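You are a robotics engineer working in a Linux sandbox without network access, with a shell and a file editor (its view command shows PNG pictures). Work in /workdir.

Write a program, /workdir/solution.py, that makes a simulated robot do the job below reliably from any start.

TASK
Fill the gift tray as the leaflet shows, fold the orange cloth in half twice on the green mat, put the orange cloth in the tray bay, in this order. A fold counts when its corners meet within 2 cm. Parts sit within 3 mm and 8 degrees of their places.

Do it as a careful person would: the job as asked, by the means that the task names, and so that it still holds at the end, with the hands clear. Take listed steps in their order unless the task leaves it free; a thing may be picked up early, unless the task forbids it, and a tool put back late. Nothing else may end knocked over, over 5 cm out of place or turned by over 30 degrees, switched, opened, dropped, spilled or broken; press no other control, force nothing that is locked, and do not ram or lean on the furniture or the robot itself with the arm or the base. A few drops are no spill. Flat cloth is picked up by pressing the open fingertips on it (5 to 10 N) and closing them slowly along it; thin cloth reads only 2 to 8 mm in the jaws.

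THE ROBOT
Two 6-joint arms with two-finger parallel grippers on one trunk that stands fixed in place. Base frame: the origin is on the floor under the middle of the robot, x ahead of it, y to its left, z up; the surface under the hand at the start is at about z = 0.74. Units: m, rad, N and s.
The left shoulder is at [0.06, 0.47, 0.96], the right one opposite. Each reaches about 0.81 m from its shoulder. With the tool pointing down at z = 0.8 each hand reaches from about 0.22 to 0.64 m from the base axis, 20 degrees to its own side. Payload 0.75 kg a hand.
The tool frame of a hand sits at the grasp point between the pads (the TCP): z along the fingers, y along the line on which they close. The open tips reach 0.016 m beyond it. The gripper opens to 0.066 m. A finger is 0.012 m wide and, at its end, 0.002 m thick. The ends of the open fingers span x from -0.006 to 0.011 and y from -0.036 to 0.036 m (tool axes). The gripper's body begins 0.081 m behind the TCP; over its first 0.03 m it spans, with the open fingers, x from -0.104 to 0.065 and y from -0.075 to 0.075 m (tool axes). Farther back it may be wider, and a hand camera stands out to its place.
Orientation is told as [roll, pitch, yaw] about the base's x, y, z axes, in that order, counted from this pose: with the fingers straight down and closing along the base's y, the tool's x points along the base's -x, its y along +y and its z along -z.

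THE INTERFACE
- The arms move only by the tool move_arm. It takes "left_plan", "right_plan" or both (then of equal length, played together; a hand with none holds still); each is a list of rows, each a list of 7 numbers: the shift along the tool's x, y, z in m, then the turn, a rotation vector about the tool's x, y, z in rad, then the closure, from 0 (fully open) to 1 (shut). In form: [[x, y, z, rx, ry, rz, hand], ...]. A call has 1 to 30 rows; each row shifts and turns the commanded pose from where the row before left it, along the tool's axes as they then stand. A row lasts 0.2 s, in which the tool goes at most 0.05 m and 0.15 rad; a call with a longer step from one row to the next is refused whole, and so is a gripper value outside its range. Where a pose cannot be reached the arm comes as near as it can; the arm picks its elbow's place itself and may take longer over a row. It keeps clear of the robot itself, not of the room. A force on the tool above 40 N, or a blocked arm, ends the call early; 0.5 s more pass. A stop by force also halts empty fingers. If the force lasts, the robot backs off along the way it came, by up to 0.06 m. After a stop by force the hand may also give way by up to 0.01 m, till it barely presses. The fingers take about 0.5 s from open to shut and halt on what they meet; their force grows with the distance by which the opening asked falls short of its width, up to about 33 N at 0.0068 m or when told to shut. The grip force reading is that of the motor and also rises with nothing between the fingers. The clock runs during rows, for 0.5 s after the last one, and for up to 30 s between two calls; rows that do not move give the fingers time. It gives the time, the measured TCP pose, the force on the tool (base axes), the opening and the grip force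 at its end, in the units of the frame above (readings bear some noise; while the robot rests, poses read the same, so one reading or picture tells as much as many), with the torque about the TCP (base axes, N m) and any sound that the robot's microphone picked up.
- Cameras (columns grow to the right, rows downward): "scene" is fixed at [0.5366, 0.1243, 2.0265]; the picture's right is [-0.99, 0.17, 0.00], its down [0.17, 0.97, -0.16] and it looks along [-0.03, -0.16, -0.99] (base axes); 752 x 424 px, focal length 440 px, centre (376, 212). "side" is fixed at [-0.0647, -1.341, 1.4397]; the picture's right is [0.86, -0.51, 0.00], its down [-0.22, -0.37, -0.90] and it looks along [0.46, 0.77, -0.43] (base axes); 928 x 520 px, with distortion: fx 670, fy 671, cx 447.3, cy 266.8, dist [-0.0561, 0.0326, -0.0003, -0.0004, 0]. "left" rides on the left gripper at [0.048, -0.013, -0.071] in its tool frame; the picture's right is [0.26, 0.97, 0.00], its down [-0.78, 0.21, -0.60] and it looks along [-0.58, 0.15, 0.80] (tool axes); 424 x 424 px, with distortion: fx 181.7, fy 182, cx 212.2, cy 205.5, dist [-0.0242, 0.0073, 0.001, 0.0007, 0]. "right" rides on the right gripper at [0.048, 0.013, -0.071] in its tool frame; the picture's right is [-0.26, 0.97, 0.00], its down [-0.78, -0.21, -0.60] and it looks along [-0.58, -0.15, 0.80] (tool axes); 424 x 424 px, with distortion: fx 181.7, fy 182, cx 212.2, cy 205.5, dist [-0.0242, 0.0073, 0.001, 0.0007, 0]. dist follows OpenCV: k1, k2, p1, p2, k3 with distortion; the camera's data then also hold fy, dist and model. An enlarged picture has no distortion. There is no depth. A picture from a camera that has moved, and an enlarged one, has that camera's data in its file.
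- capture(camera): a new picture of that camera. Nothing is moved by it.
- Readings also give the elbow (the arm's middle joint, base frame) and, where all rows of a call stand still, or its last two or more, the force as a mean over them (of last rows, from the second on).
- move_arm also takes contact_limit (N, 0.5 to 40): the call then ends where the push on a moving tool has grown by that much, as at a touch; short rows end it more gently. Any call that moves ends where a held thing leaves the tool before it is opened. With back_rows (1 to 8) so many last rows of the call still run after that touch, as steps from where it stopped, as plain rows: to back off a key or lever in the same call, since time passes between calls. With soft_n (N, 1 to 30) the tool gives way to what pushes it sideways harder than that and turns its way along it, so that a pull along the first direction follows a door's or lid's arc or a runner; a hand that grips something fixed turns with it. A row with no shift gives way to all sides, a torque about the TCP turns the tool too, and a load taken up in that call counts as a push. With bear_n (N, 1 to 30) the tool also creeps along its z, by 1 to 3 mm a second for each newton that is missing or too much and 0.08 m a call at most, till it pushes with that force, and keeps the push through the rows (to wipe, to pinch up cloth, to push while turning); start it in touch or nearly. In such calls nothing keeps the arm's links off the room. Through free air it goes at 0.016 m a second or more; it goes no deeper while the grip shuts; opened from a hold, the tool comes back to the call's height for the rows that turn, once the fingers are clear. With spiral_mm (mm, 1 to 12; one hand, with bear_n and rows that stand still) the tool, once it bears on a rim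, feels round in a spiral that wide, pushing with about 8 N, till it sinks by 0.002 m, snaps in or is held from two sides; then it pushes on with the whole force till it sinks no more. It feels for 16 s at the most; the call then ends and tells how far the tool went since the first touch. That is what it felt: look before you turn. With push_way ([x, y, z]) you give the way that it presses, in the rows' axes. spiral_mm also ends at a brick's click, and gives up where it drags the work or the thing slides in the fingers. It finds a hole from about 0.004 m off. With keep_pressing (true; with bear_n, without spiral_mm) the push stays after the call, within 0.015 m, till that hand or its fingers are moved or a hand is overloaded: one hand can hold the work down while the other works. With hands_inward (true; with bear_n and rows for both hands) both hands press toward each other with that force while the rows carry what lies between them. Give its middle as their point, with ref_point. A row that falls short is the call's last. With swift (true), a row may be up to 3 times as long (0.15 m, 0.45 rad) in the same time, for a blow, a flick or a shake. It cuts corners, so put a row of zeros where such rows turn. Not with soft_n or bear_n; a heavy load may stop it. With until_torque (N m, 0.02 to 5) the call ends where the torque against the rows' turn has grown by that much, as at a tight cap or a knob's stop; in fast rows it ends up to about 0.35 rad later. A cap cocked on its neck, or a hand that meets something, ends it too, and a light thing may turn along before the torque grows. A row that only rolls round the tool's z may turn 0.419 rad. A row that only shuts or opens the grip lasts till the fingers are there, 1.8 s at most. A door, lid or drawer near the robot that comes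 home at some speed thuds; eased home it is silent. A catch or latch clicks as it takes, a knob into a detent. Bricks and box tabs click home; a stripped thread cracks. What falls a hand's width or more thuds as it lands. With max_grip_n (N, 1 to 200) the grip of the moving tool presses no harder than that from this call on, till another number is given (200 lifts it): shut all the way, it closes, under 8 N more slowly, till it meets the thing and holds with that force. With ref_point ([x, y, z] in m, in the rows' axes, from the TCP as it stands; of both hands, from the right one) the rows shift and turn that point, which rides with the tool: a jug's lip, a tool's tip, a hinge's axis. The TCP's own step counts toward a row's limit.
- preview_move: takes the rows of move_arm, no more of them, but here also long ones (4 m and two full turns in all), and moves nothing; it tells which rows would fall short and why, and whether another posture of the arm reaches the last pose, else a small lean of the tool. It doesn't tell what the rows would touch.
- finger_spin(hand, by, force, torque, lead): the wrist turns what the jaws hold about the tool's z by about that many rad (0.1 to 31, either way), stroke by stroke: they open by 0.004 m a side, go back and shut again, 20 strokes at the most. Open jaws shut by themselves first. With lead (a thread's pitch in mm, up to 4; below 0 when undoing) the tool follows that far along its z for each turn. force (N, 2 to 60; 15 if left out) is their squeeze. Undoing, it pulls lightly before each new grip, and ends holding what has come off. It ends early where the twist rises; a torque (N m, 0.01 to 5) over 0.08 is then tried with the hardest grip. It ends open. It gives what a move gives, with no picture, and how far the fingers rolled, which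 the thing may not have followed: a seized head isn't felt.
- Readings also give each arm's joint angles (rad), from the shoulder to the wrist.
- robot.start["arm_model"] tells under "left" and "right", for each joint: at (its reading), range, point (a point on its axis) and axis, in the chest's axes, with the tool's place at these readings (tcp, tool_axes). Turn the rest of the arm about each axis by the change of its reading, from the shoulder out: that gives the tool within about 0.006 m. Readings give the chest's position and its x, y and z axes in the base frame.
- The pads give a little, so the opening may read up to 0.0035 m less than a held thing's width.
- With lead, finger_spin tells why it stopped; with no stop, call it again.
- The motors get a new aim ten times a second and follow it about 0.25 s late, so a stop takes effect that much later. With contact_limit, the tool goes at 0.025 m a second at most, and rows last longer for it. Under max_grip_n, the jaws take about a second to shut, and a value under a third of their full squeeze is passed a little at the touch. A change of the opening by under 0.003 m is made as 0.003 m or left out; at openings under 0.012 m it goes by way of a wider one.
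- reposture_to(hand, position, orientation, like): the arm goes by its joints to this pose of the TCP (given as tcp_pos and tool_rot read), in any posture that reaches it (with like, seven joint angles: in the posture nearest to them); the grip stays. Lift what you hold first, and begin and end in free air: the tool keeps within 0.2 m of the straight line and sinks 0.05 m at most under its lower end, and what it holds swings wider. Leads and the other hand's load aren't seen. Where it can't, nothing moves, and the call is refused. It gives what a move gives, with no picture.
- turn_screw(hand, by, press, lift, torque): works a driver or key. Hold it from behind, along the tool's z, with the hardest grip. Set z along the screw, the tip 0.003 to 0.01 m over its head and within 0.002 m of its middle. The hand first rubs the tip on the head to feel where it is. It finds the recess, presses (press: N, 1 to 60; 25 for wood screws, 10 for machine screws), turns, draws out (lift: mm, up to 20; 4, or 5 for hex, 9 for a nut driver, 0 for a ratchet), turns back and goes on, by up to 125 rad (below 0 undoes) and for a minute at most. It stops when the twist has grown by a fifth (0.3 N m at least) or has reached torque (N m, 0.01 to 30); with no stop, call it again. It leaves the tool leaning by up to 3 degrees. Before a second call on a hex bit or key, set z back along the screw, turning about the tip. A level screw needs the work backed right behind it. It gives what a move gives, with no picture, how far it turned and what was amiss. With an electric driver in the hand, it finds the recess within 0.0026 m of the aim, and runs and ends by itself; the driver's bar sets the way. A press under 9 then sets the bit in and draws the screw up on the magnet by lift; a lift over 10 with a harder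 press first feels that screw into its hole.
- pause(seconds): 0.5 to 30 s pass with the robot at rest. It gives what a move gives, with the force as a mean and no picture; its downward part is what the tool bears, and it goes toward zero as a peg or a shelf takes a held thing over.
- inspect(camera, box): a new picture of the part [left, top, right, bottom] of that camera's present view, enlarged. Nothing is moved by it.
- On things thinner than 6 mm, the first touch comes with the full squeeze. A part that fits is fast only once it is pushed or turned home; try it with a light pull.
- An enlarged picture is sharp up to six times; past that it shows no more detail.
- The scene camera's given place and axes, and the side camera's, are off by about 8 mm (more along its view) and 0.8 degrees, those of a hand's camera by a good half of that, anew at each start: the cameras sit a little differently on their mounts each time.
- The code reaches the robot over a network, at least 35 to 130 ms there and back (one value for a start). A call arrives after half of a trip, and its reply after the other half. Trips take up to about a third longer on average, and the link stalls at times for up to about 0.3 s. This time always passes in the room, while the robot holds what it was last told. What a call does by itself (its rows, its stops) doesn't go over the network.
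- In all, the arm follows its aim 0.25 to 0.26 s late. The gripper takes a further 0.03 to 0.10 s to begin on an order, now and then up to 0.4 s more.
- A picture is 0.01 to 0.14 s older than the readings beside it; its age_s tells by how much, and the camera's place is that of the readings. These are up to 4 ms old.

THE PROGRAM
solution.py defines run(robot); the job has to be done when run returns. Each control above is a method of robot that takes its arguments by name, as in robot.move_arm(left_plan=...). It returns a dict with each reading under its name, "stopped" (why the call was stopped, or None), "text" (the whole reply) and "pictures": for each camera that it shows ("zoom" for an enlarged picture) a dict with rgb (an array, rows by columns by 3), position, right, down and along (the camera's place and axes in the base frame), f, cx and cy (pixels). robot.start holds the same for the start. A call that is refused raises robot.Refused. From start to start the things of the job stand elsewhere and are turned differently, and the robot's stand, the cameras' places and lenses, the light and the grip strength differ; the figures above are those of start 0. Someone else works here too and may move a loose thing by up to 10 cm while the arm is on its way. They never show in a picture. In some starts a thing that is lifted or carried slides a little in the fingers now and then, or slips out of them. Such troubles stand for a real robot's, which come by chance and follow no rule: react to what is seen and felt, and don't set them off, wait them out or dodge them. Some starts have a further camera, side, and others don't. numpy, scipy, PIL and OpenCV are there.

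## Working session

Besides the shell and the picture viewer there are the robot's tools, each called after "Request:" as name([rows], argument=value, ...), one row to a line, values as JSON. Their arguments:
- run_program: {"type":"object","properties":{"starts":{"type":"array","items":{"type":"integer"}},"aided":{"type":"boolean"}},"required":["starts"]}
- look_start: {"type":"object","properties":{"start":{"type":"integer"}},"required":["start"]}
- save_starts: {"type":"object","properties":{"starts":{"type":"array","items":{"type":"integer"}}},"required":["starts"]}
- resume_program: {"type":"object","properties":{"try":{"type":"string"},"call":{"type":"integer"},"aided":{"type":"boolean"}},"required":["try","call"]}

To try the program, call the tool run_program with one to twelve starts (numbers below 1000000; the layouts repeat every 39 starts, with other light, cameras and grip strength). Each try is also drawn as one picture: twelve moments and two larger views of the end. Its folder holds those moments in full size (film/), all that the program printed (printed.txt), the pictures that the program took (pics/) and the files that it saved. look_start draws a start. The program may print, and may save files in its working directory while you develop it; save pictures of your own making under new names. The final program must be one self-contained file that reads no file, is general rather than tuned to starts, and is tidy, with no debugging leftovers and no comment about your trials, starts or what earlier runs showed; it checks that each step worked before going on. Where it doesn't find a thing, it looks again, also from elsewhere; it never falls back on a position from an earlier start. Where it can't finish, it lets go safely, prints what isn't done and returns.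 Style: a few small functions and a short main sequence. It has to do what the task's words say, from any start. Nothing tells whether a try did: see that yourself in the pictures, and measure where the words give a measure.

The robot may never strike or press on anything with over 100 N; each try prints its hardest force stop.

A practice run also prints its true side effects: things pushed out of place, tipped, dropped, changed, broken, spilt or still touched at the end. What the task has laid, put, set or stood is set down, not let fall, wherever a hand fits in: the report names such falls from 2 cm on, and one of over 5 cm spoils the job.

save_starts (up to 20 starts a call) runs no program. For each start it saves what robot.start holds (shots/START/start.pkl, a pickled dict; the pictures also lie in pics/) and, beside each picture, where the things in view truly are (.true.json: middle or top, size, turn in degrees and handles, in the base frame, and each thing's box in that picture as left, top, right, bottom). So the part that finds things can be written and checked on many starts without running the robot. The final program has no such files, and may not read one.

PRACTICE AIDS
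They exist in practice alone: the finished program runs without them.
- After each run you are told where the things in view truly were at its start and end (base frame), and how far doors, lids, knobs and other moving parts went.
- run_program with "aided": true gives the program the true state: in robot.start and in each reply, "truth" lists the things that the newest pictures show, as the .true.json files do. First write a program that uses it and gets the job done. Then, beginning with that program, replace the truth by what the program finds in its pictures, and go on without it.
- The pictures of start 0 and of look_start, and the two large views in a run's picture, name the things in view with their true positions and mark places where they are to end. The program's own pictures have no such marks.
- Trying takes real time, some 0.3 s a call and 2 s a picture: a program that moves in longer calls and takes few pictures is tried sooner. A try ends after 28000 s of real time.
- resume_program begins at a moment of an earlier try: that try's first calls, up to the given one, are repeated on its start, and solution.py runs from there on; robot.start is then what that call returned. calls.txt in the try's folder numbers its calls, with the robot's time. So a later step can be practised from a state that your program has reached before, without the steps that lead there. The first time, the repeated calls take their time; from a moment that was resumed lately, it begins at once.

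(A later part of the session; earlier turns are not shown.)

View /workdir/tmp/a.png

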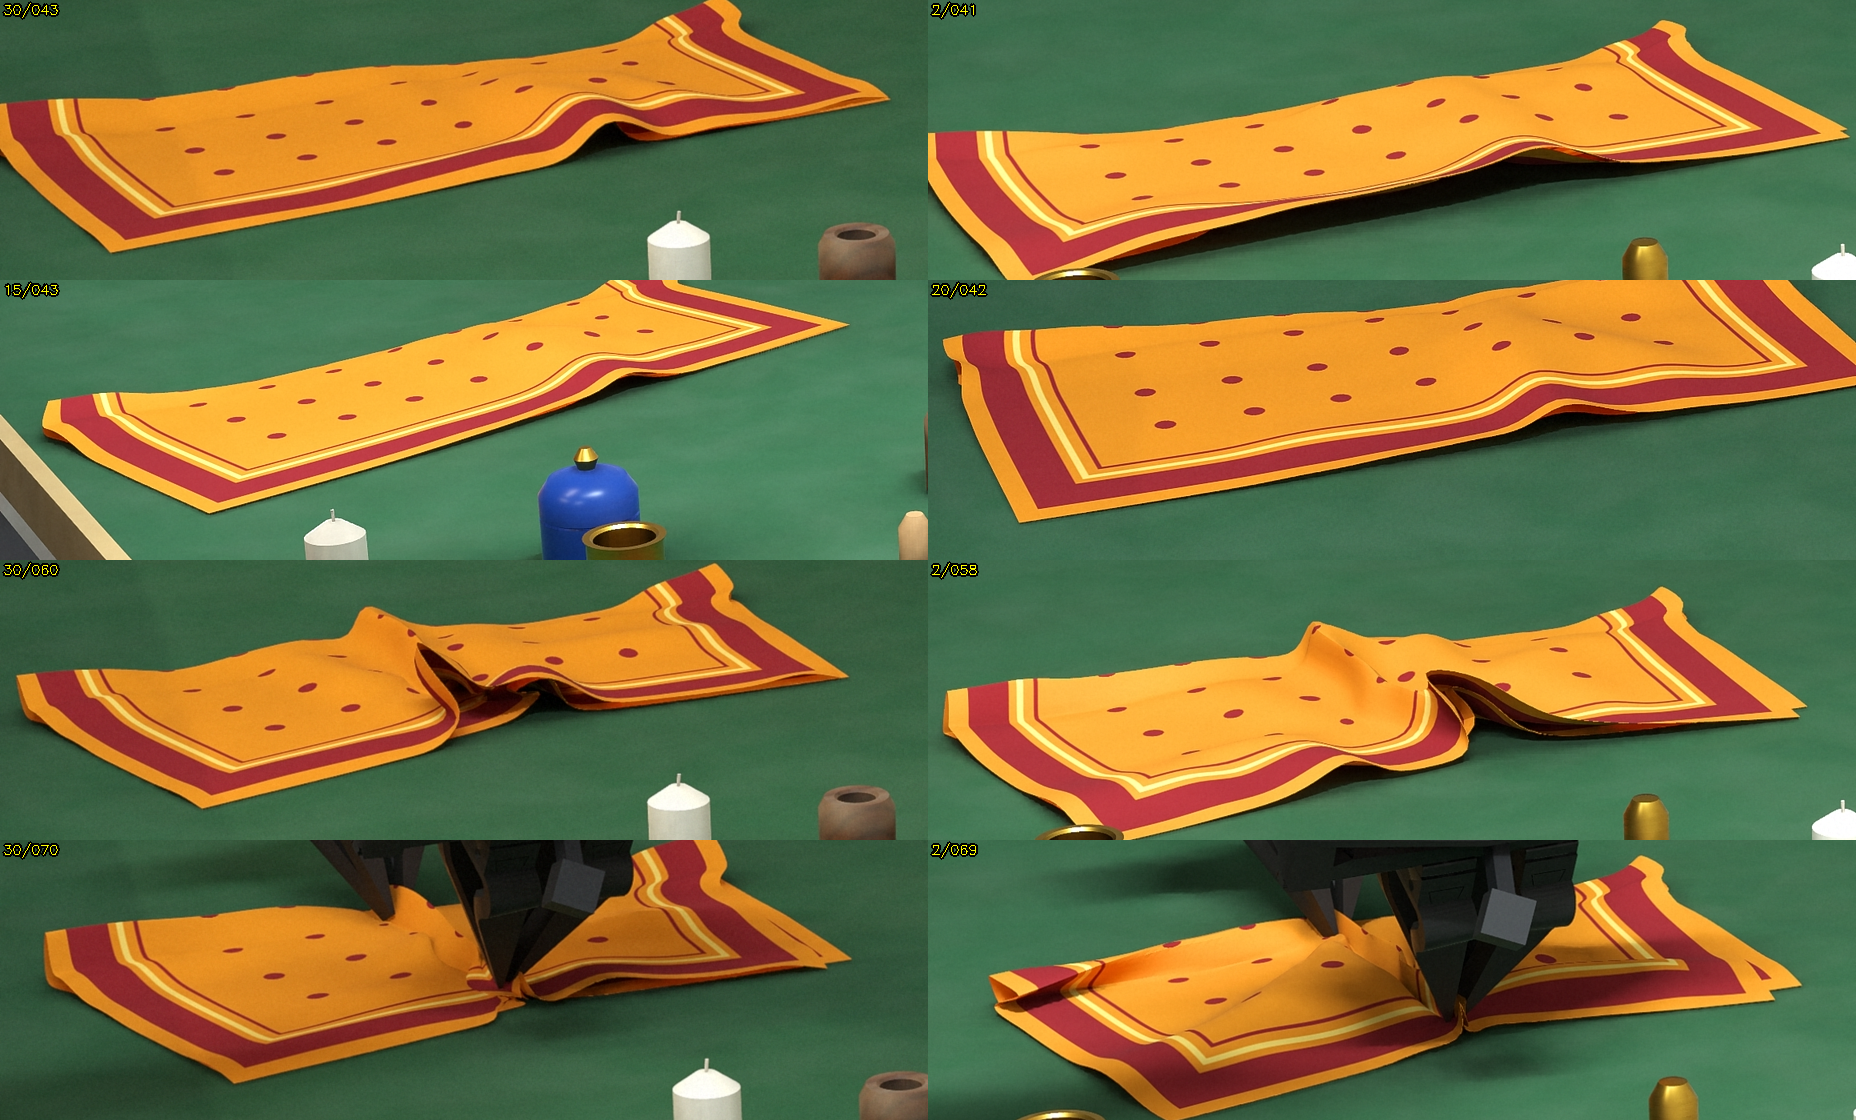

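```bash
cd /workdir && ls && cat mk.sh && wc -l src/*.py x*.py && cat src/a_geom.py
```

```text
__pycache__
an1.py
an2.py
an3.py
base.py
dev.py
fit1.py
fit2.py
last.py
mk.sh
pics
runs
sh.py
shots
solution.py
src
start0
tmp
tools_sheet.py
x1.py
x10r.py
x11r.py
x12r.py
x13r.py
x14r.py
x15r.py
x16r.py
x17r.py
x18.py
x18r.py
x19r.py
x2.py
x20.py
x20r.py
x2r.py
x3r.py
x4r.py
x5r.py
x6r.py
x7r.py
x8.py
x8r.py
x9r.py
xbase.py
#!/bin/bash
# usage: [CP=runs/NNN_startS/cp_N.pkl] ./mk.sh files...
cat src/a_geom.py src/b_arm.py xbase.py "$@" > solution.py
[ -n "$CP" ] && python3 -c "import zlib,base64;print('CP=',repr(base64.b64encode(zlib.compress(open('$CP','rb').read()))))" >> solution.py
python3 -m py_compile solution.py
  397 src/a_geom.py
  175 src/b_arm.py
   29 x1.py
   28 x10r.py
   19 x11r.py
   30 x12r.py
   17 x13r.py
   17 x14r.py
   17 x15r.py
   23 x16r.py
   22 x17r.py
   74 x18.py
   10 x18r.py
    9 x19r.py
   45 x2.py
   47 x20.py
    4 x20r.py
    4 x2r.py
   27 x3r.py
   15 x4r.py
    4 x5r.py
   38 x6r.py
   12 x7r.py
   52 x8.py
    7 x8r.py
   26 x9r.py
   62 xbase.py
 1210 total
import cv2
import numpy as np
from scipy.ndimage import gaussian_filter, map_coordinates
from scipy.spatial.transform import Rotation

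TABLE = 0.74
UP = np.array([0.0, 0.0, 1.0])
MM = 0.001
DEG = np.pi / 180

# Half length, half width, wall, rim height and floor height of the tray.
TRAY_X, TRAY_Y, WALL, RIM, FLOOR = 0.153, 0.122, 0.006, 0.024, 0.005
BAY_X, BLOCK_X, WELL_X, WELL_FLOOR = -0.031, 0.085, 0.116, 0.012
# The leaflet's row of wells from left to right: (y on the tray, radius).
WELLS = {"stand": (0.094, 0.0147), "blue jar": (0.053, 0.0197), "bell": (0.0023, 0.0227),
         "green jar": (-0.046, 0.0197), "candlestick": (-0.092, 0.0177)}

# Profiles of the turned parts as (radius, height) in mm.
JAR = [(16.2, 0), (18, 1.8), (18, 32), (16.5, 37.5), (12, 42), (2.6, 44.5), (4.3, 47), (1.7, 51)]
PROFILES = {
    "stand": [(11.2, 0), (13, 2), (13, 30), (11.3, 34)],
    "blue jar": JAR,
    "green jar": JAR,
    "bell": [(20, 0), (21, 1), (21, 2.5), (19, 6.5), (17.3, 14), (14.5, 29), (12, 34), (5.6, 38.5),
             (6.7, 50), (6.7, 74), (4, 79)],
    "candlestick": [(15, 0), (16, 1), (16, 3.5), (5.6, 9), (5.6, 22), (13, 27), (13, 43), (14, 45), (14, 46)],
    "candle": [(9, 0), (10, 1), (10, 45.5), (1.5, 51)],
    "stick": [(5, 0), (6, 1), (6, 30), (3, 36)],
}


# ---------------------------------------------------------------- poses

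def pose(position=(0, 0, 0), rotvec=(0, 0, 0)):
    T = np.eye(4)
    T[:3, :3] = cv2.Rodrigues(np.array(rotvec, float))[0]
    T[:3, 3] = position
    return T


def nudge(v):
    """The pose of a six-vector: a shift and a rotation vector."""
    return pose(v[:3], v[3:])


def six(T):
    return np.r_[T[:3, 3], Rotation.from_matrix(T[:3, :3]).as_rotvec()]


def inv(T):
    out = np.eye(4)
    out[:3, :3] = T[:3, :3].T
    out[:3, 3] = -T[:3, 3] @ T[:3, :3]
    return out


def carry(T, points):
    return np.asarray(points) @ T[:3, :3].T + T[:3, 3]


def unit(v):
    return v / np.maximum(np.linalg.norm(v, axis=-1, keepdims=True), 1e-12)


def tool_pose(position, yaw=0.0, tilt=0.0, roll=0.0):
    """Fingers down, the camera's side facing away from yaw, the tips leaning toward yaw by tilt."""
    T = np.eye(4)
    T[:3, :3] = Rotation.from_euler("xyz", [roll, -tilt, yaw]).as_matrix() @ np.diag([-1.0, 1, -1])
    T[:3, 3] = position
    return T


def circle(radius, z, n=48):
    a = np.linspace(0, 2 * np.pi, n + 1)
    return np.c_[radius * np.cos(a), radius * np.sin(a), np.full(n + 1, z)]


# ---------------------------------------------------------------- pictures

class View:
    """One picture with its lens; stated is the camera's pose as the robot tells it."""

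    def __init__(self, picture):
        self.rgb = np.asarray(picture["rgb"])
        self.size = np.array(self.rgb.shape[1::-1])
        self.focal = np.array([picture["f"], picture.get("fy", picture["f"])])
        self.centre = np.array([picture["cx"], picture["cy"]])
        self.dist = np.array(picture.get("dist", np.zeros(5)), float)
        self.stated = pose(picture["position"])
        axes = np.column_stack([picture[k] for k in ("right", "down", "along")])
        self.stated[:3, :3] = Rotation.from_matrix(axes).as_matrix()
        self.smooth = cv2.GaussianBlur(self.rgb.astype(np.float32), (0, 0), 0.7)

    def project(self, points):
        """Pixels of points in the camera's frame."""
        xy = np.clip(points[..., :2] / np.maximum(points[..., 2:], 1e-3), -3, 3)
        x, y = xy[..., 0], xy[..., 1]
        k1, k2, p1, p2, k3 = self.dist
        r = x * x + y * y
        bent = xy * (1 + r * (k1 + r * (k2 + r * k3)))[..., None]
        bent += np.stack([2 * p1 * x * y + p2 * (r + 2 * x * x), p1 * (r + 2 * y * y) + 2 * p2 * x * y], -1)
        return self.centre + self.focal * bent

    def shows(self, pixels, margin=2):
        return ((pixels > margin) & (pixels < self.size - margin)).all(-1)

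    def colours(self, pixels):
        at = [pixels[..., 1] - 0.5, pixels[..., 0] - 0.5]
        return np.stack([map_coordinates(self.smooth[..., c], at, order=1, mode="nearest") for c in range(3)], -1)

    def edge_profiles(self, pixels, normals, contrast, offsets):
        """Along each normal: how surely the wanted kind of edge is there (0 to 1), and how steep it is."""
        line = pixels[:, None] + offsets[None, :, None] * normals[:, None]
        inner, outer = self.colours(line - normals[:, None]), self.colours(line + normals[:, None])
        change = np.log(inner + 12) - np.log(outer + 12)
        light = change.mean(-1)
        any_hue = np.sqrt(((change - light[..., None]) ** 2).sum(-1) * 2 + 0.05 * light ** 2)
        strength = np.where(contrast.any(1)[:, None], (change * contrast[:, None]).sum(-1), any_hue)
        sure = np.clip((strength - 0.05) / 0.17, 0, 1) * self.shows(line)
        return sure, np.linalg.norm(inner - outer, axis=-1)


# ---------------------------------------------------------------- models of what is seen

# How the log colour falls across an edge, from its left to its right as seen from outside the body.
ANY, WARM, PALE, DARK, HOLLOW = (0, 0, 0), (1, -1, 0), (-1, 1, 0), (-0.3, -0.3, -0.3), (-1.6, 0, 0)


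def chain(points, contrast):
    """Rows (start, end, contrast) for the edges along a line of points."""
    points = np.asarray(points, float)
    return np.c_[points[:-1], points[1:], np.tile(contrast, (len(points) - 1, 1))]


def ray_points(eye, points, axis, levels):
    """Where the rays from eye through the points cross the levels, and how far along that is."""
    way = points - eye
    t = (levels[None] - eye[axis]) / np.where(abs(way[:, axis]) < 1e-9, 1e-9, way[:, axis])[:, None]
    return eye + t[..., None] * way[:, None], t


class Part:
    """A turned part. It stands on a level or rides in a hand; its numbers are kept under its name."""

    def __init__(self, name):
        self.name, self.keys = name, [name]
        self.radii, self.heights = np.array(PROFILES[name], float).T * MM
        self.radius, self.height = self.radii.max(), self.heights[-1]
        self.levels = np.unique(np.r_[self.heights, np.arange(0, self.height, 0.002)])
        self.hand = None

    def pose(self, state):
        own = nudge(np.r_[state[self.name], 0])
        return own if self.hand is None else self.hand.true(state) @ self.seat @ own

    def edges(self, eye):
        rows = [chain(circle(r, z), ANY) for r, z in zip(self.radii, self.heights)]
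        heading, away = np.arctan2(eye[1], eye[0]), max(np.hypot(*eye[:2]), 1e-6)
        for i, slope in enumerate(np.diff(self.radii) / np.diff(self.heights)):
            grazing = (self.radii[i] + slope * (eye[2] - self.heights[i])) / away
            for a in (heading + np.arccos(grazing) * np.array([-1, 1]) if abs(grazing) < 1 else []):
                r, z = self.radii[i:i + 2], self.heights[i:i + 2]
                rows.append(chain(np.c_[r * np.cos(a), r * np.sin(a), z], ANY))
        rows = np.vstack(rows)
        return rows[~self.hides(eye, (rows[:, :3] + rows[:, 3:6]) / 2, -0.15 * MM, np.inf)]

    def hides(self, eye, points, margin=0.001, reach=1.0):
        at, t = ray_points(eye, points, 2, self.levels)
        inside = np.hypot(at[..., 0], at[..., 1]) < np.interp(self.levels, self.heights, self.radii) + margin
        return (inside & (t > 0) & (t < reach)).any(1)


class Tray:
    keys = ["tray"]

    def pose(self, state):
        x, y, yaw = state["tray"]
        return pose((x, y, TABLE), UP * yaw)

    def edges(self, eye):
        rows = [chain(circle(r, RIM) + (WELL_X, y, 0), HOLLOW) for y, r in WELLS.values()]
        for out in np.array([(1.0, 0, 0), (0, 1, 0), (-1, 0, 0), (0, -1, 0)]):
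            along = np.cross(UP, out)
            half, length = abs(out) @ (TRAY_X, TRAY_Y, 0), abs(along) @ (TRAY_X, TRAY_Y, 0)
            line = np.linspace(-1, 1, 31)[:, None] * along * (length - 0.012)
            outer, inner = line + out * half, line[::-1] + out * (half - WALL)
            outer[:, 2] = RIM if eye @ out < half else 0
            inner[:, 2] = np.where((eye @ out > half - WALL) | (inner[:, 0] > BLOCK_X), RIM, FLOOR)
            rows += [chain(outer, WARM), chain(inner, PALE)]
        rows = np.vstack(rows)
        low = (rows[:, 2] == FLOOR) | (rows[:, 5] == FLOOR)
        crossing = ray_points(eye, rows[:, :3], 2, np.array([RIM]))[0][:, 0]
        in_bay = (abs(crossing[:, :2] - (BAY_X, 0)) < TRAY_Y - WALL).all(1)
        return rows[~low | (in_bay & (rows[:, 2] == rows[:, 5]))]

    def hides(self, eye, points):
        at = ray_points(eye, points, 2, np.array([RIM]))[0][:, 0]
        return (points[:, 2] < RIM + MM) & (abs(at[:, :2]) < (TRAY_X + MM, TRAY_Y + MM)).all(1)


class Oblong:
    """A flat rectangle on the table, with the numbers x, y, yaw and its two half sides."""
    CORNERS = np.array([(-1.0, 1, 0), (-1, -1, 0), (1, -1, 0), (1, 1, 0)])

    def __init__(self, name, contrast, height):
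        self.keys, self.height = [name], height
        self.rows = np.vstack([chain(np.linspace(a, b, 40), contrast)
                               for a, b in zip(self.CORNERS, np.roll(self.CORNERS, -1, 0))])

    def pose(self, state):
        x, y, yaw, a, b = state[self.keys[0]]
        return pose((x, y, TABLE + self.height), UP * yaw) @ np.diag([a, b, 1, 1])

    def edges(self, eye):
        return self.rows


def in_fingers(points, opening, margin):
    """Which points of the tool's frame lie within margin of a finger."""
    x, y, z = points[..., 0], abs(points[..., 1]) - opening / 2, points[..., 2]
    levels = [-0.081, -0.045, -0.028, -0.015, 0.0175]
    return ((z < 0.0175 + margin) & (z > -0.081)
            & (x > np.interp(z, levels, [-0.026, -0.023, -0.017, -0.0125, -0.0015]) - margin)
            & (x < np.interp(z, levels, [0.026, 0.025, 0.019, 0.015, 0.0085]) + margin)
            & (y > np.interp(z, levels, [0.002, 0.005, 0.004, 0.003, 0.0]) - margin)
            & (y < np.interp(z, levels, [0.042, 0.042, 0.031, 0.015, 0.002]) + margin))


class Fingers:
    """The two fingers as the hand's own camera sees them."""
    keys = []
    OUTLINE = np.array([(15.1, 14.6, -15), (8.4, 0.65, 17.7), (-1.4, 0.1, 16.4), (-21.2, 5.5, -40)]) * MM

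    def __init__(self, hand):
        self.hand = hand

    def pose(self, state):
        return self.hand.true(state)

    def edges(self, eye):
        line = self.OUTLINE + (0, self.hand.opening / 2, 0)
        return np.vstack([chain(line, DARK), chain(line[::-1] * (1, -1, 1), DARK)])

    def hides(self, eye, points):
        at, t = ray_points(eye, points, 2, np.arange(-0.064, 0.0185, 0.0015))
        lean = in_fingers(at, self.hand.opening, 0.0012) & (t > 0) & (t < 1)
        return lean.any(1) | (points[:, 2] < eye[2] + 0.01)


# ---------------------------------------------------------------- fitting models to pictures

class Belief(dict):
    """Named groups of numbers with their joint covariance, updated picture by picture."""

    def __init__(self):
        super().__init__()
        self.slots, self.cov = {}, np.zeros((0, 0))

    def reset(self, name, mean, sigma):
        if name not in self.slots:
            self.slots[name] = len(self.cov) + np.arange(len(sigma))
            self.cov = np.pad(self.cov, (0, len(sigma)))
        slot = self.slots[name]
        self[name] = np.zeros(len(slot)) + mean
        self.cov[slot] = self.cov[:, slot] = 0
        self.cov[slot, slot] = np.square(sigma)

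    def loosen(self, name, sigma):
        self.cov[self.slots[name], self.slots[name]] += np.square(sigma)

    def fade(self, name, kept, sigma):
        """Lets numbers drift back toward zero, with sigma as their spread when all is forgotten."""
        slot = self.slots[name]
        self[name] = self[name] * kept
        self.cov[slot] *= kept
        self.cov[:, slot] *= kept
        self.loosen(name, sigma * np.sqrt(1 - kept ** 2))

    def sigma(self, name):
        return np.sqrt(np.diag(self.cov)[self.slots[name]])

    def modes(self, names):
        """Columns by which all numbers move for independent unit errors in the named ones."""
        rows = np.concatenate([self.slots[n] for n in dict.fromkeys(names)])
        root = np.linalg.cholesky(self.cov[np.ix_(rows, rows)] + 1e-14 * np.eye(len(rows)))
        return np.linalg.solve(root, self.cov[rows]).T

    def shifted(self, change):
        return {name: self[name] + change[slot] for name, slot in self.slots.items()}


class Outline:
    """Points along the visible edges of some bodies, and how their pixels move with the modes."""

    def __init__(self, view, camera, bodies, covers, belief, modes, e):
        def placed(e):
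            state = belief.shifted(modes @ e)
            to_camera = inv(camera.pose(state))
            return [to_camera @ b.pose(state) for b in bodies]

        state = belief.shifted(modes @ e)
        here = placed(e)
        others = np.array([placed(e + 1e-3 * step) for step in np.eye(len(e))])
        blocks = [(b, inv(b.pose(state)) @ camera.pose(state)) for b in covers]
        columns = []
        for i, (body, T) in enumerate(zip(bodies, here)):
            points, tangents, contrast = self.sample(view, body.edges(inv(T)[:3, 3]), T)
            seen = view.shows(view.project(carry(T, points)), 4)
            for cover, to_cover in blocks:
                if cover is not body:
                    seen[seen] = ~cover.hides(to_cover[:3, 3], carry(to_cover @ T, points[seen]))
            points, tangents, contrast = points[seen], tangents[seen], contrast[seen]
            pixels = view.project(carry(T, points))
            along = unit(view.project(carry(T, points + 1e-5 * tangents)) - pixels)
            moved = view.project(np.einsum("kij,nj->nki", others[:, i, :3], np.c_[points, np.ones(len(points))]))
            columns.append((pixels, along[:, ::-1] * (-1, 1), contrast, (moved - pixels[:, None]) / 1e-3,
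                            np.full(len(points), i)))
        self.pixels, self.normals, self.contrast, motion, self.owner = map(np.concatenate, zip(*columns))
        self.slopes = np.einsum("nki,ni->nk", motion, self.normals)
        self.counts = np.bincount(self.owner, minlength=len(bodies))

    @staticmethod
    def sample(view, rows, T):
        ends = carry(T, rows[:, :6].reshape(-1, 2, 3))
        pixels = view.project(ends)
        useful = (ends[..., 2] > 0.01).all(1) & view.shows(pixels, -view.size.min() / 2).any(1)
        rows, lengths = rows[useful], np.linalg.norm(pixels[useful, 1] - pixels[useful, 0], axis=1)
        total = np.r_[0, np.cumsum(lengths)]
        at = np.interp(np.arange(1, total[-1], max(2.5, total[-1] / 400)), total, np.arange(len(total)))
        rows, way = rows[at.astype(int)], rows[at.astype(int), 3:6] - rows[at.astype(int), :3]
        return rows[:, :3] + (at % 1)[:, None] * way, unit(way), rows[:, 6:]


def coarse_match(view, outline, e, spread, rng):
    """The best of many random tries round e, drawn ever closer. Gives it and the spread left."""
    reach = int(np.clip(3.5 * np.sqrt((outline.slopes ** 2).sum(1).max()) * spread, 5, 70))
    sure, _ = view.edge_profiles(outline.pixels, outline.normals, outline.contrast, np.arange(-reach, reach + 1.0))
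    weights = 1 / np.sqrt(outline.counts[outline.owner] + 30)
    sure = np.pad(sure * weights[:, None], ((0, 0), (1, 1)))
    best, root = np.zeros(len(e)), np.eye(len(e)) * spread
    for _ in range(6):
        tries = best + rng.standard_normal((1200, len(e))) @ root
        blur = max(0.3 * np.sqrt(((outline.slopes @ root.T) ** 2).sum(1).mean()), 0.7)
        soft = gaussian_filter(sure, (0, blur), mode="constant") * np.sqrt(1 + (blur / 1.2) ** 2)
        columns = np.clip(np.rint(tries @ outline.slopes.T).astype(int) + reach + 1, 0, 2 * reach + 2)
        score = 3 * np.minimum(soft, weights[:, None])[np.arange(len(sure)), columns].sum(1)
        elite = tries[np.argsort(score - 0.5 * ((e + tries) ** 2).sum(1))[-60:]]
        best = elite.mean(0)
        root = np.linalg.cholesky(np.cov(elite.T) + 0.15 * root.T @ root).T
    return e + best


def fine_match(view, outline, e, reach):
    """One robust step toward the nearest edges. Gives e, its information, and which points lie on edges."""
    offsets = np.arange(-reach - 0.5, reach + 0.6, 0.5)
    sure, steep = view.edge_profiles(outline.pixels, outline.normals, outline.contrast, offsets)
    peak = np.zeros(steep.shape, bool)
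    peak[:, 1:-1] = (steep[:, 1:-1] >= steep[:, :-2]) & (steep[:, 1:-1] > steep[:, 2:])
    merit = peak * sure * steep ** 0.5 * np.exp(-0.5 * (offsets / reach) ** 2)
    rows, k = np.arange(len(merit)), merit.argmax(1).clip(1, len(offsets) - 2)
    a, b, c = steep[rows, k - 1], steep[rows, k], steep[rows, k + 1]
    found = offsets[k] + 0.25 * np.clip((a - c) / np.minimum(a - 2 * b + c, -1e-6), -1, 1)
    trust = (merit[rows, k] > 0) * sure[rows, k] / (0.6 ** 2 * (1 + outline.counts[outline.owner] / 25))
    step = np.zeros(len(e))
    for scale in np.geomspace(reach, max(0.6, reach / 4), 5):
        weighted = outline.slopes.T * trust / (1 + ((found - outline.slopes @ step) / scale) ** 2)
        information = np.eye(len(e)) + weighted @ outline.slopes
        step = np.linalg.solve(information, weighted @ found - e)
    return e + step, information, (trust > 0) & (sure[rows, k] > 0.3) & (abs(found - outline.slopes @ step) < 1.5)


class Fit:
    """Matches bodies to a view. support tells the share of each outline that lies on edges; keep() adopts it."""

    def __init__(self, belief, view, camera, bodies, covers=()):
        self.belief, self.modes = belief, belief.modes(camera.keys + [k for b in bodies for k in b.keys])
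        self.e, self.information = np.zeros(self.modes.shape[1]), np.eye(self.modes.shape[1])
        self.support, self.counts = dict.fromkeys(bodies, 0.0), dict.fromkeys(bodies, 0)
        rng = np.random.default_rng(0)
        for spread, reach in ((1.2, 0), (0.4, 0), (0, 5), (0, 3), (0, 2)):
            self.outline = outline = Outline(view, camera, bodies, covers, belief, self.modes, self.e)
            if len(outline.pixels) < 8:
                return
            if reach:
                self.e, self.information, self.on_edge = fine_match(view, outline, self.e, reach)
            elif np.sqrt((outline.slopes ** 2).sum(1).mean()) * spread > 1.5:
                self.e = coarse_match(view, outline, self.e, spread, rng)
        hits = np.bincount(outline.owner, self.on_edge, len(bodies))
        self.support = dict(zip(bodies, hits / np.maximum(outline.counts, 1)))
        self.counts = dict(zip(bodies, outline.counts))

    def state(self):
        return self.belief.shifted(self.modes @ self.e)

    def keep(self):
        self.belief.update(self.state())
        self.belief.cov -= self.modes @ (np.eye(len(self.e)) - np.linalg.inv(self.information)) @ self.modes.T
```

```bash
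cd /workdir && cat src/b_arm.py && cat xbase.py
```

```text
# ---------------------------------------------------------------- arms

JOINTS = [0, 1, 3, 4, 5, 6]
# Half the way by which each joint's command can move before friction lets the joint follow.
PLAY = np.array([0.15, 0.62, 0.42, 0.28, 0.3, 0.22]) * DEG
SAG = np.array([0.0007] * 3 + [0.2 * DEG] * 3)
JAWS, TIPS, REACH = 0.066, 0.017, 0.597


def between(start, goal, step=0.03, turn=0.1, count=1):
    """Poses along the straight way from start to goal."""
    change = six(inv(start) @ goal)
    count = int(max(count, np.ceil(np.linalg.norm(change[:3]) / step), np.ceil(np.linalg.norm(change[3:]) / turn)))
    return [start @ nudge(change * (i + 1) / count) for i in range(count)]


def shifted(T, by):
    return pose(by) @ T


class Arm:
    """One arm with its hand and camera. Goals are true poses; the belief holds how the readings err."""

    def __init__(self, robot, belief, side):
        self.robot, self.belief, self.side = robot, belief, side
        model, chest = robot.start["arm_model"][side], np.array(robot.start["chest position"])
        self.rest, self.limits = np.array(model["at"])[JOINTS], np.array(model["range"])[JOINTS]
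        self.pivots, self.axes = np.array(model["point"])[JOINTS] + chest, unit(np.array(model["axis"])[JOINTS])
        self.home = pose(model["tcp"] + chest, Rotation.from_matrix(np.transpose(model["tool_axes"])).as_rotvec())
        self.shoulder = self.pivots[1]
        self.keys = [f"{side} {what}" for what in ("joints", "tool", "sag", "mount")]
        belief.reset(self.keys[0], 0, np.array([1, 1, 1, 2.5, 2.5, 2.5]) * DEG)
        belief.reset(self.keys[1], 0, [0.002] * 3 + [0.4 * DEG] * 3)
        belief.reset(self.keys[2], 0, SAG)
        belief.reset(self.keys[3], 0, [0.005] * 3 + [0.4 * DEG] * 3)
        self.q, self.slack, self.closure = self.rest, np.zeros(6), 0.0
        self.read(robot.start)
        self.aim = self.q
        self.mount = inv(self.forward(self.q)[0]) @ View(robot.start["pictures"][side]).stated

    def forward(self, q):
        """The tool's pose and Jacobian at these joint angles."""
        T, pivots, axes = np.eye(4), [], []
        for pivot, axis, angle in zip(self.pivots, self.axes, q - self.rest):
            pivots.append(carry(T, pivot))
            axes.append(T[:3, :3] @ axis)
            turn = pose(rotvec=axis * angle)
            turn[:3, 3] = pivot - turn[:3, :3] @ pivot
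            T = T @ turn
        T = T @ self.home
        return T, np.hstack([np.cross(axes, T[:3, 3] - pivots), axes]).T

    def solve(self, goal, q):
        for _ in range(25):
            T, J = self.forward(q)
            miss = np.r_[goal[:3, 3] - T[:3, 3], cv2.Rodrigues(goal[:3, :3] @ T[:3, :3].T)[0].ravel()]
            if abs(miss).max() < 1e-5:
                break
            step = np.linalg.solve(J.T @ J + 1e-6 * np.eye(6), J.T @ miss)
            q = np.clip(q + step / max(1, abs(step).max() / 0.4), *self.limits.T)
        return q

    def wrist(self, T):
        return carry(T @ inv(self.home), self.pivots[4])

    def stretch(self, T):
        """How far the wrist is from the shoulder with the tool at T."""
        return np.linalg.norm(self.wrist(T) - self.shoulder)

    def true(self, state=None):
        joints, tool, sag, _ = ((state or self.belief)[k] for k in self.keys)
        return self.forward(self.q + joints)[0] @ nudge(tool + sag)

    def pose(self, state):
        """Where the hand's camera truly is."""
        return self.true(state) @ self.mount @ nudge(state[self.keys[3]])

    def read(self, reply):
        roll, pitch, yaw = reply[f"{self.side}_tool_rot"]
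        self.arrive(tool_pose(reply[f"{self.side}_tcp_pos"], yaw, -pitch, roll),
                    np.array(reply[f"{self.side}_joint angles"])[JOINTS])
        self.opening = reply[f"{self.side}_grip_width"]
        self.force = np.array(reply[f"{self.side}_contact_force"])

    def arrive(self, reading, near):
        before, self.q = self.q, self.solve(reading, near)
        self.belief.fade(self.keys[2], np.exp(-np.linalg.norm(self.q - before) / 0.7), SAG)
        return self.q - before

    def look(self, box=None):
        if box is None:
            view = View(self.robot.capture(camera=self.side)["pictures"][self.side])
        else:
            view = View(self.robot.inspect(camera=self.side, box=[int(v) for v in box])["pictures"]["zoom"])
        self.arrive(view.stated @ inv(self.mount), self.q)
        return view

    def rows(self, path, closures):
        """Rows that lead the true tool along the path, each joint's command ahead by its play."""
        joints, tool, sag, _ = (self.belief[k] for k in self.keys)
        q, aim, rows = self.q, self.forward(self.aim)[0], []
        bias = self.aim - self.q - self.slack
        for goal, closure in zip(path, np.broadcast_to(closures, len(path))):
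            goal = goal @ inv(nudge(tool + sag))
            goal = shifted(goal, -max(self.stretch(goal) - REACH, 0) * unit(self.wrist(goal) - self.shoulder))
            before, q = q, self.solve(goal, q + joints) - joints
            self.slack = np.clip(self.slack + 6 * (q - before), -PLAY, PLAY)
            self.aim = q + bias + self.slack
            row = six(inv(aim) @ self.forward(self.aim)[0])
            row /= max(1, np.linalg.norm(row[:3]) / 0.049, np.linalg.norm(row[3:]) / 0.148)
            aim = aim @ nudge(row)
            rows.append([*map(float, row), float(closure)])
        self.aim, self.closure = self.solve(aim, self.aim), rows[-1][6]
        return rows

    def still(self, closures):
        """Rows that only work the jaws."""
        self.closure = float(closures[-1])
        return [[0.0] * 6 + [float(c)] for c in closures]

    def play(self, rows, **options):
        return play({self: rows}, **options)

    def go(self, goal, closure=None, step=0.03, **options):
        path = between(self.true(), goal, step)
        return self.play(self.rows(path, self.closure if closure is None else closure), **options)

    def settle(self, goal, within=0.0005, tries=5):
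        """Small steps till the tool rests at the goal."""
        for _ in range(tries):
            miss = six(inv(goal) @ self.true())
            if np.linalg.norm(miss[:3]) < within and np.linalg.norm(miss[3:]) < 0.4 * DEG:
                break
            self.go(goal)


def play(plans, **options):
    """Plays the rows of one or both arms. Gives why they were stopped, if they were."""
    arms = list(plans)
    for first in range(0, len(plans[arms[0]]), 30):
        reply = arms[0].robot.move_arm(**{f"{a.side}_plan": plans[a][first:first + 30] for a in arms}, **options)
        for arm in arms:
            arm.read(reply)
            arm.reply = reply
            if reply["stopped"] or "bear_n" in options:
                arm.aim, arm.slack = arm.q, np.zeros(6)
        if reply["stopped"]:
            break
    return reply["stopped"]


class Overhead:
    """The fixed camera above the table."""
    keys = ["scene"]

    def __init__(self, robot, belief):
        self.robot, self.first = robot, View(robot.start["pictures"]["scene"])
        belief.reset("scene", 0, [0.008, 0.008, 0.016] + [0.8 * DEG] * 3)

    def pose(self, state):
        return self.first.stated @ nudge(state["scene"])

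    def look(self, box=None):
        if box is None:
            return View(self.robot.capture(camera="scene")["pictures"]["scene"])
        return View(self.robot.inspect(camera="scene", box=[int(v) for v in box])["pictures"]["zoom"])


def box_round(view, camera, points, margin=4):
    """The part of the camera's view that holds these points."""
    pixels = view.project(carry(inv(camera), points))
    low = np.clip(pixels.min(0) - margin, 0, view.size - 24)
    return np.r_[low, np.clip(pixels.max(0) + margin, low + 24, view.size)]

LAYOUTS=[[0.4, 0.147], [0.484, 0.206], [0.407, 0.073], [0.448, 0.125], [0.451, 0.258], [0.451, 0.092], [0.452, 0.245], [0.491, 0.099], [0.426, 0.134], [0.429, 0.229], [0.398, 0.139], [0.433, 0.137], [0.423, 0.176], [0.431, 0.154], [0.413, 0.159], [0.448, 0.077], [0.434, 0.256], [0.441, 0.24], [0.438, 0.14], [0.402, 0.143], [0.436, 0.045], [0.483, 0.07], [0.458, 0.154], [0.424, 0.258], [0.406, 0.128], [0.396, 0.109], [0.529, 0.063], [0.486, 0.018], [0.423, 0.163], [0.423, 0.166], [0.439, 0.009], [0.408, 0.159], [0.452, 0.218], [0.42, 0.234], [0.406, 0.141], [0.467, 0.124], [0.47, 0.129], [0.453, 0.147], [0.429, 0.117]]

import time,pickle
np.set_printoptions(suppress=True,linewidth=200)
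NAMES={'incense stand':'stand','blue powder jar':'blue jar','brass bell':'bell','green powder jar':'green jar','brass candlestick':'candlestick','white candle':'candle','stubby incense stick':'stick'}
def draw(view,fit,scale=1):
    im=cv2.resize(view.rgb[:,:,::-1],None,fx=scale,fy=scale,interpolation=cv2.INTER_CUBIC)
    ok=getattr(fit,'on_edge',np.zeros(len(fit.outline.pixels),bool))
    for u,o in zip(fit.outline.pixels,ok): cv2.circle(im,tuple(((u*scale-.5)*16).astype(int)),12,(255,255,0) if o else (255,0,255),-1,cv2.LINE_AA,4)
    return im
class Counted:
    def __init__(s,robot,start=None,n=0): s._r=robot;s.start=start or robot.start;s.n=n;s.Refused=robot.Refused
    def __getattr__(s,k):
        f=getattr(s._r,k)
        def g(**kw):
            s.n+=1;return f(**kw)
        return g
def slim(st):
    out={k:v for k,v in st.items() if k!='pictures'}
    out['pictures']={c:{**p,'rgb':p['rgb'].shape} for c,p in st['pictures'].items()}
    return out
def resumed(robot):
    import base64,zlib
    d=pickle.loads(zlib.decompress(base64.b64decode(CP)));st=d['start']
    for p in st['pictures'].values(): p['rgb']=np.zeros(p['rgb'],np.uint8)
    x=X(Counted(robot,st,d['n']),False)
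    x.b.update(d['b']);x.b.slots,x.b.cov=d['slots'],d['cov'];x.v=d['v']
    for a in(x.l,x.r): a.__dict__.update(d[a.side])
    return x
class X:
    def cp(s,tag=''):
        d=dict(start=slim(s.robot.start),n=s.robot.n,b=dict(s.b),slots=s.b.slots,cov=s.b.cov,v=s.v)
        for a in(s.l,s.r): d[a.side]={k:getattr(a,k) for k in('q','aim','slack','closure','opening')}
        pickle.dump(d,open('cp_%d.pkl'%s.robot.n,'wb'));print('checkpoint',tag,s.robot.n)
    def __init__(s,robot,fresh=True):
        if fresh: robot=Counted(robot)
        s.v={};s.robot=robot;s.b=Belief();s.l,s.r=Arm(robot,s.b,'left'),Arm(robot,s.b,'right');s.top=Overhead(robot,s.b)
        s.T=T={t['name']:t for t in robot.start['truth']};s.n=0
        c=T['orange cloth'];s.C=C=np.array(c['own_corners']);s.id=int(np.argmin(np.linalg.norm(np.array(LAYOUTS)-c['centre'][:2],axis=1)))
        u=(C[2]+C[3]-C[0]-C[1])/2;v=(C[0]+C[3]-C[1]-C[2])/2
        s.b.reset('cloth',[*C.mean(0)[:2],np.arctan2(u[1],u[0]),np.linalg.norm(u)/2,np.linalg.norm(v)/2],[.0005,.0005,.002,.001,.001])
        s.b.reset('mat',[*T['green mat']['top'][:2],0,.34,.54],[.0005,.0005,.001,.001,.001])
        s.b.reset('tray',[*T['red-lined gift tray']['centre'][:2],0],[.0004,.0004,.001])
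        s.cloth,s.mat,s.tray=Oblong('cloth',WARM,.001),Oblong('mat',PALE,0),Tray()
        for a in(s.l,s.r)*fresh:
            f=Fingers(a);F=Fit(s.b,View(robot.start['pictures'][a.side]),a,[f]);F.keep()
    def calib(s,a,bodies=None,quiet=False):
        v=a.look();f=Fingers(a);before=a.true()
        F=Fit(s.b,v,a,bodies or [s.cloth,s.mat,s.tray],[f,s.tray]);F.keep();d=six(inv(before)@a.true())
        quiet or print(' calib',a.side,' '.join('%.1f(%d)'%(F.support[x],F.counts[x]) for x in F.support),'moved',(d[:3]*1e3).round(1),(d[3:]/DEG).round(2),'J',(s.b[a.keys[0]]/DEG).round(1))
        s.n+=1;cv2.imwrite('fit%02d.png'%s.n,draw(v,F))
    def truth(s,tag='',side=True):
        r=s.robot.capture(camera='scene');c=[t for t in r['truth'] if t['name']=='orange cloth'][0];s.C=np.array(c['own_corners'])
        tag and print(tag,' '.join('%d,%d,%d'%tuple(p) for p in ((s.C-[0,0,.74])*1000).round()),'top %d'%((c['top_z']-.74)*1000),'open',c['lies_open'])
        return s.C
    def zoom(s,cam,P,r):
        v=View(s.robot.start['pictures'][cam]);P=np.array(P)
        s.robot.inspect(camera=cam,box=[int(x) for x in box_round(v,v.stated,P+r*np.array([(1,1,0),(1,-1,0),(-1,1,0),(-1,-1,0),(0,0,.7)]))])
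    def show(s,a,tag,goal=None):
        T=a.true();e='' if goal is None else 'miss %s %s'%(((T[:3,3]-goal[:3,3])*1e3).round(1),(six(inv(goal)@T)[3:]/DEG).round(1))
        print(tag,a.side[0],'t=%.0f'%a.reply['time_s'],e or T[:3,3].round(3),'Fz',a.force[2],'w',a.opening,a.reply[a.side+'_gripper_force'],(a.reply['stopped'] or '')[:70])
```

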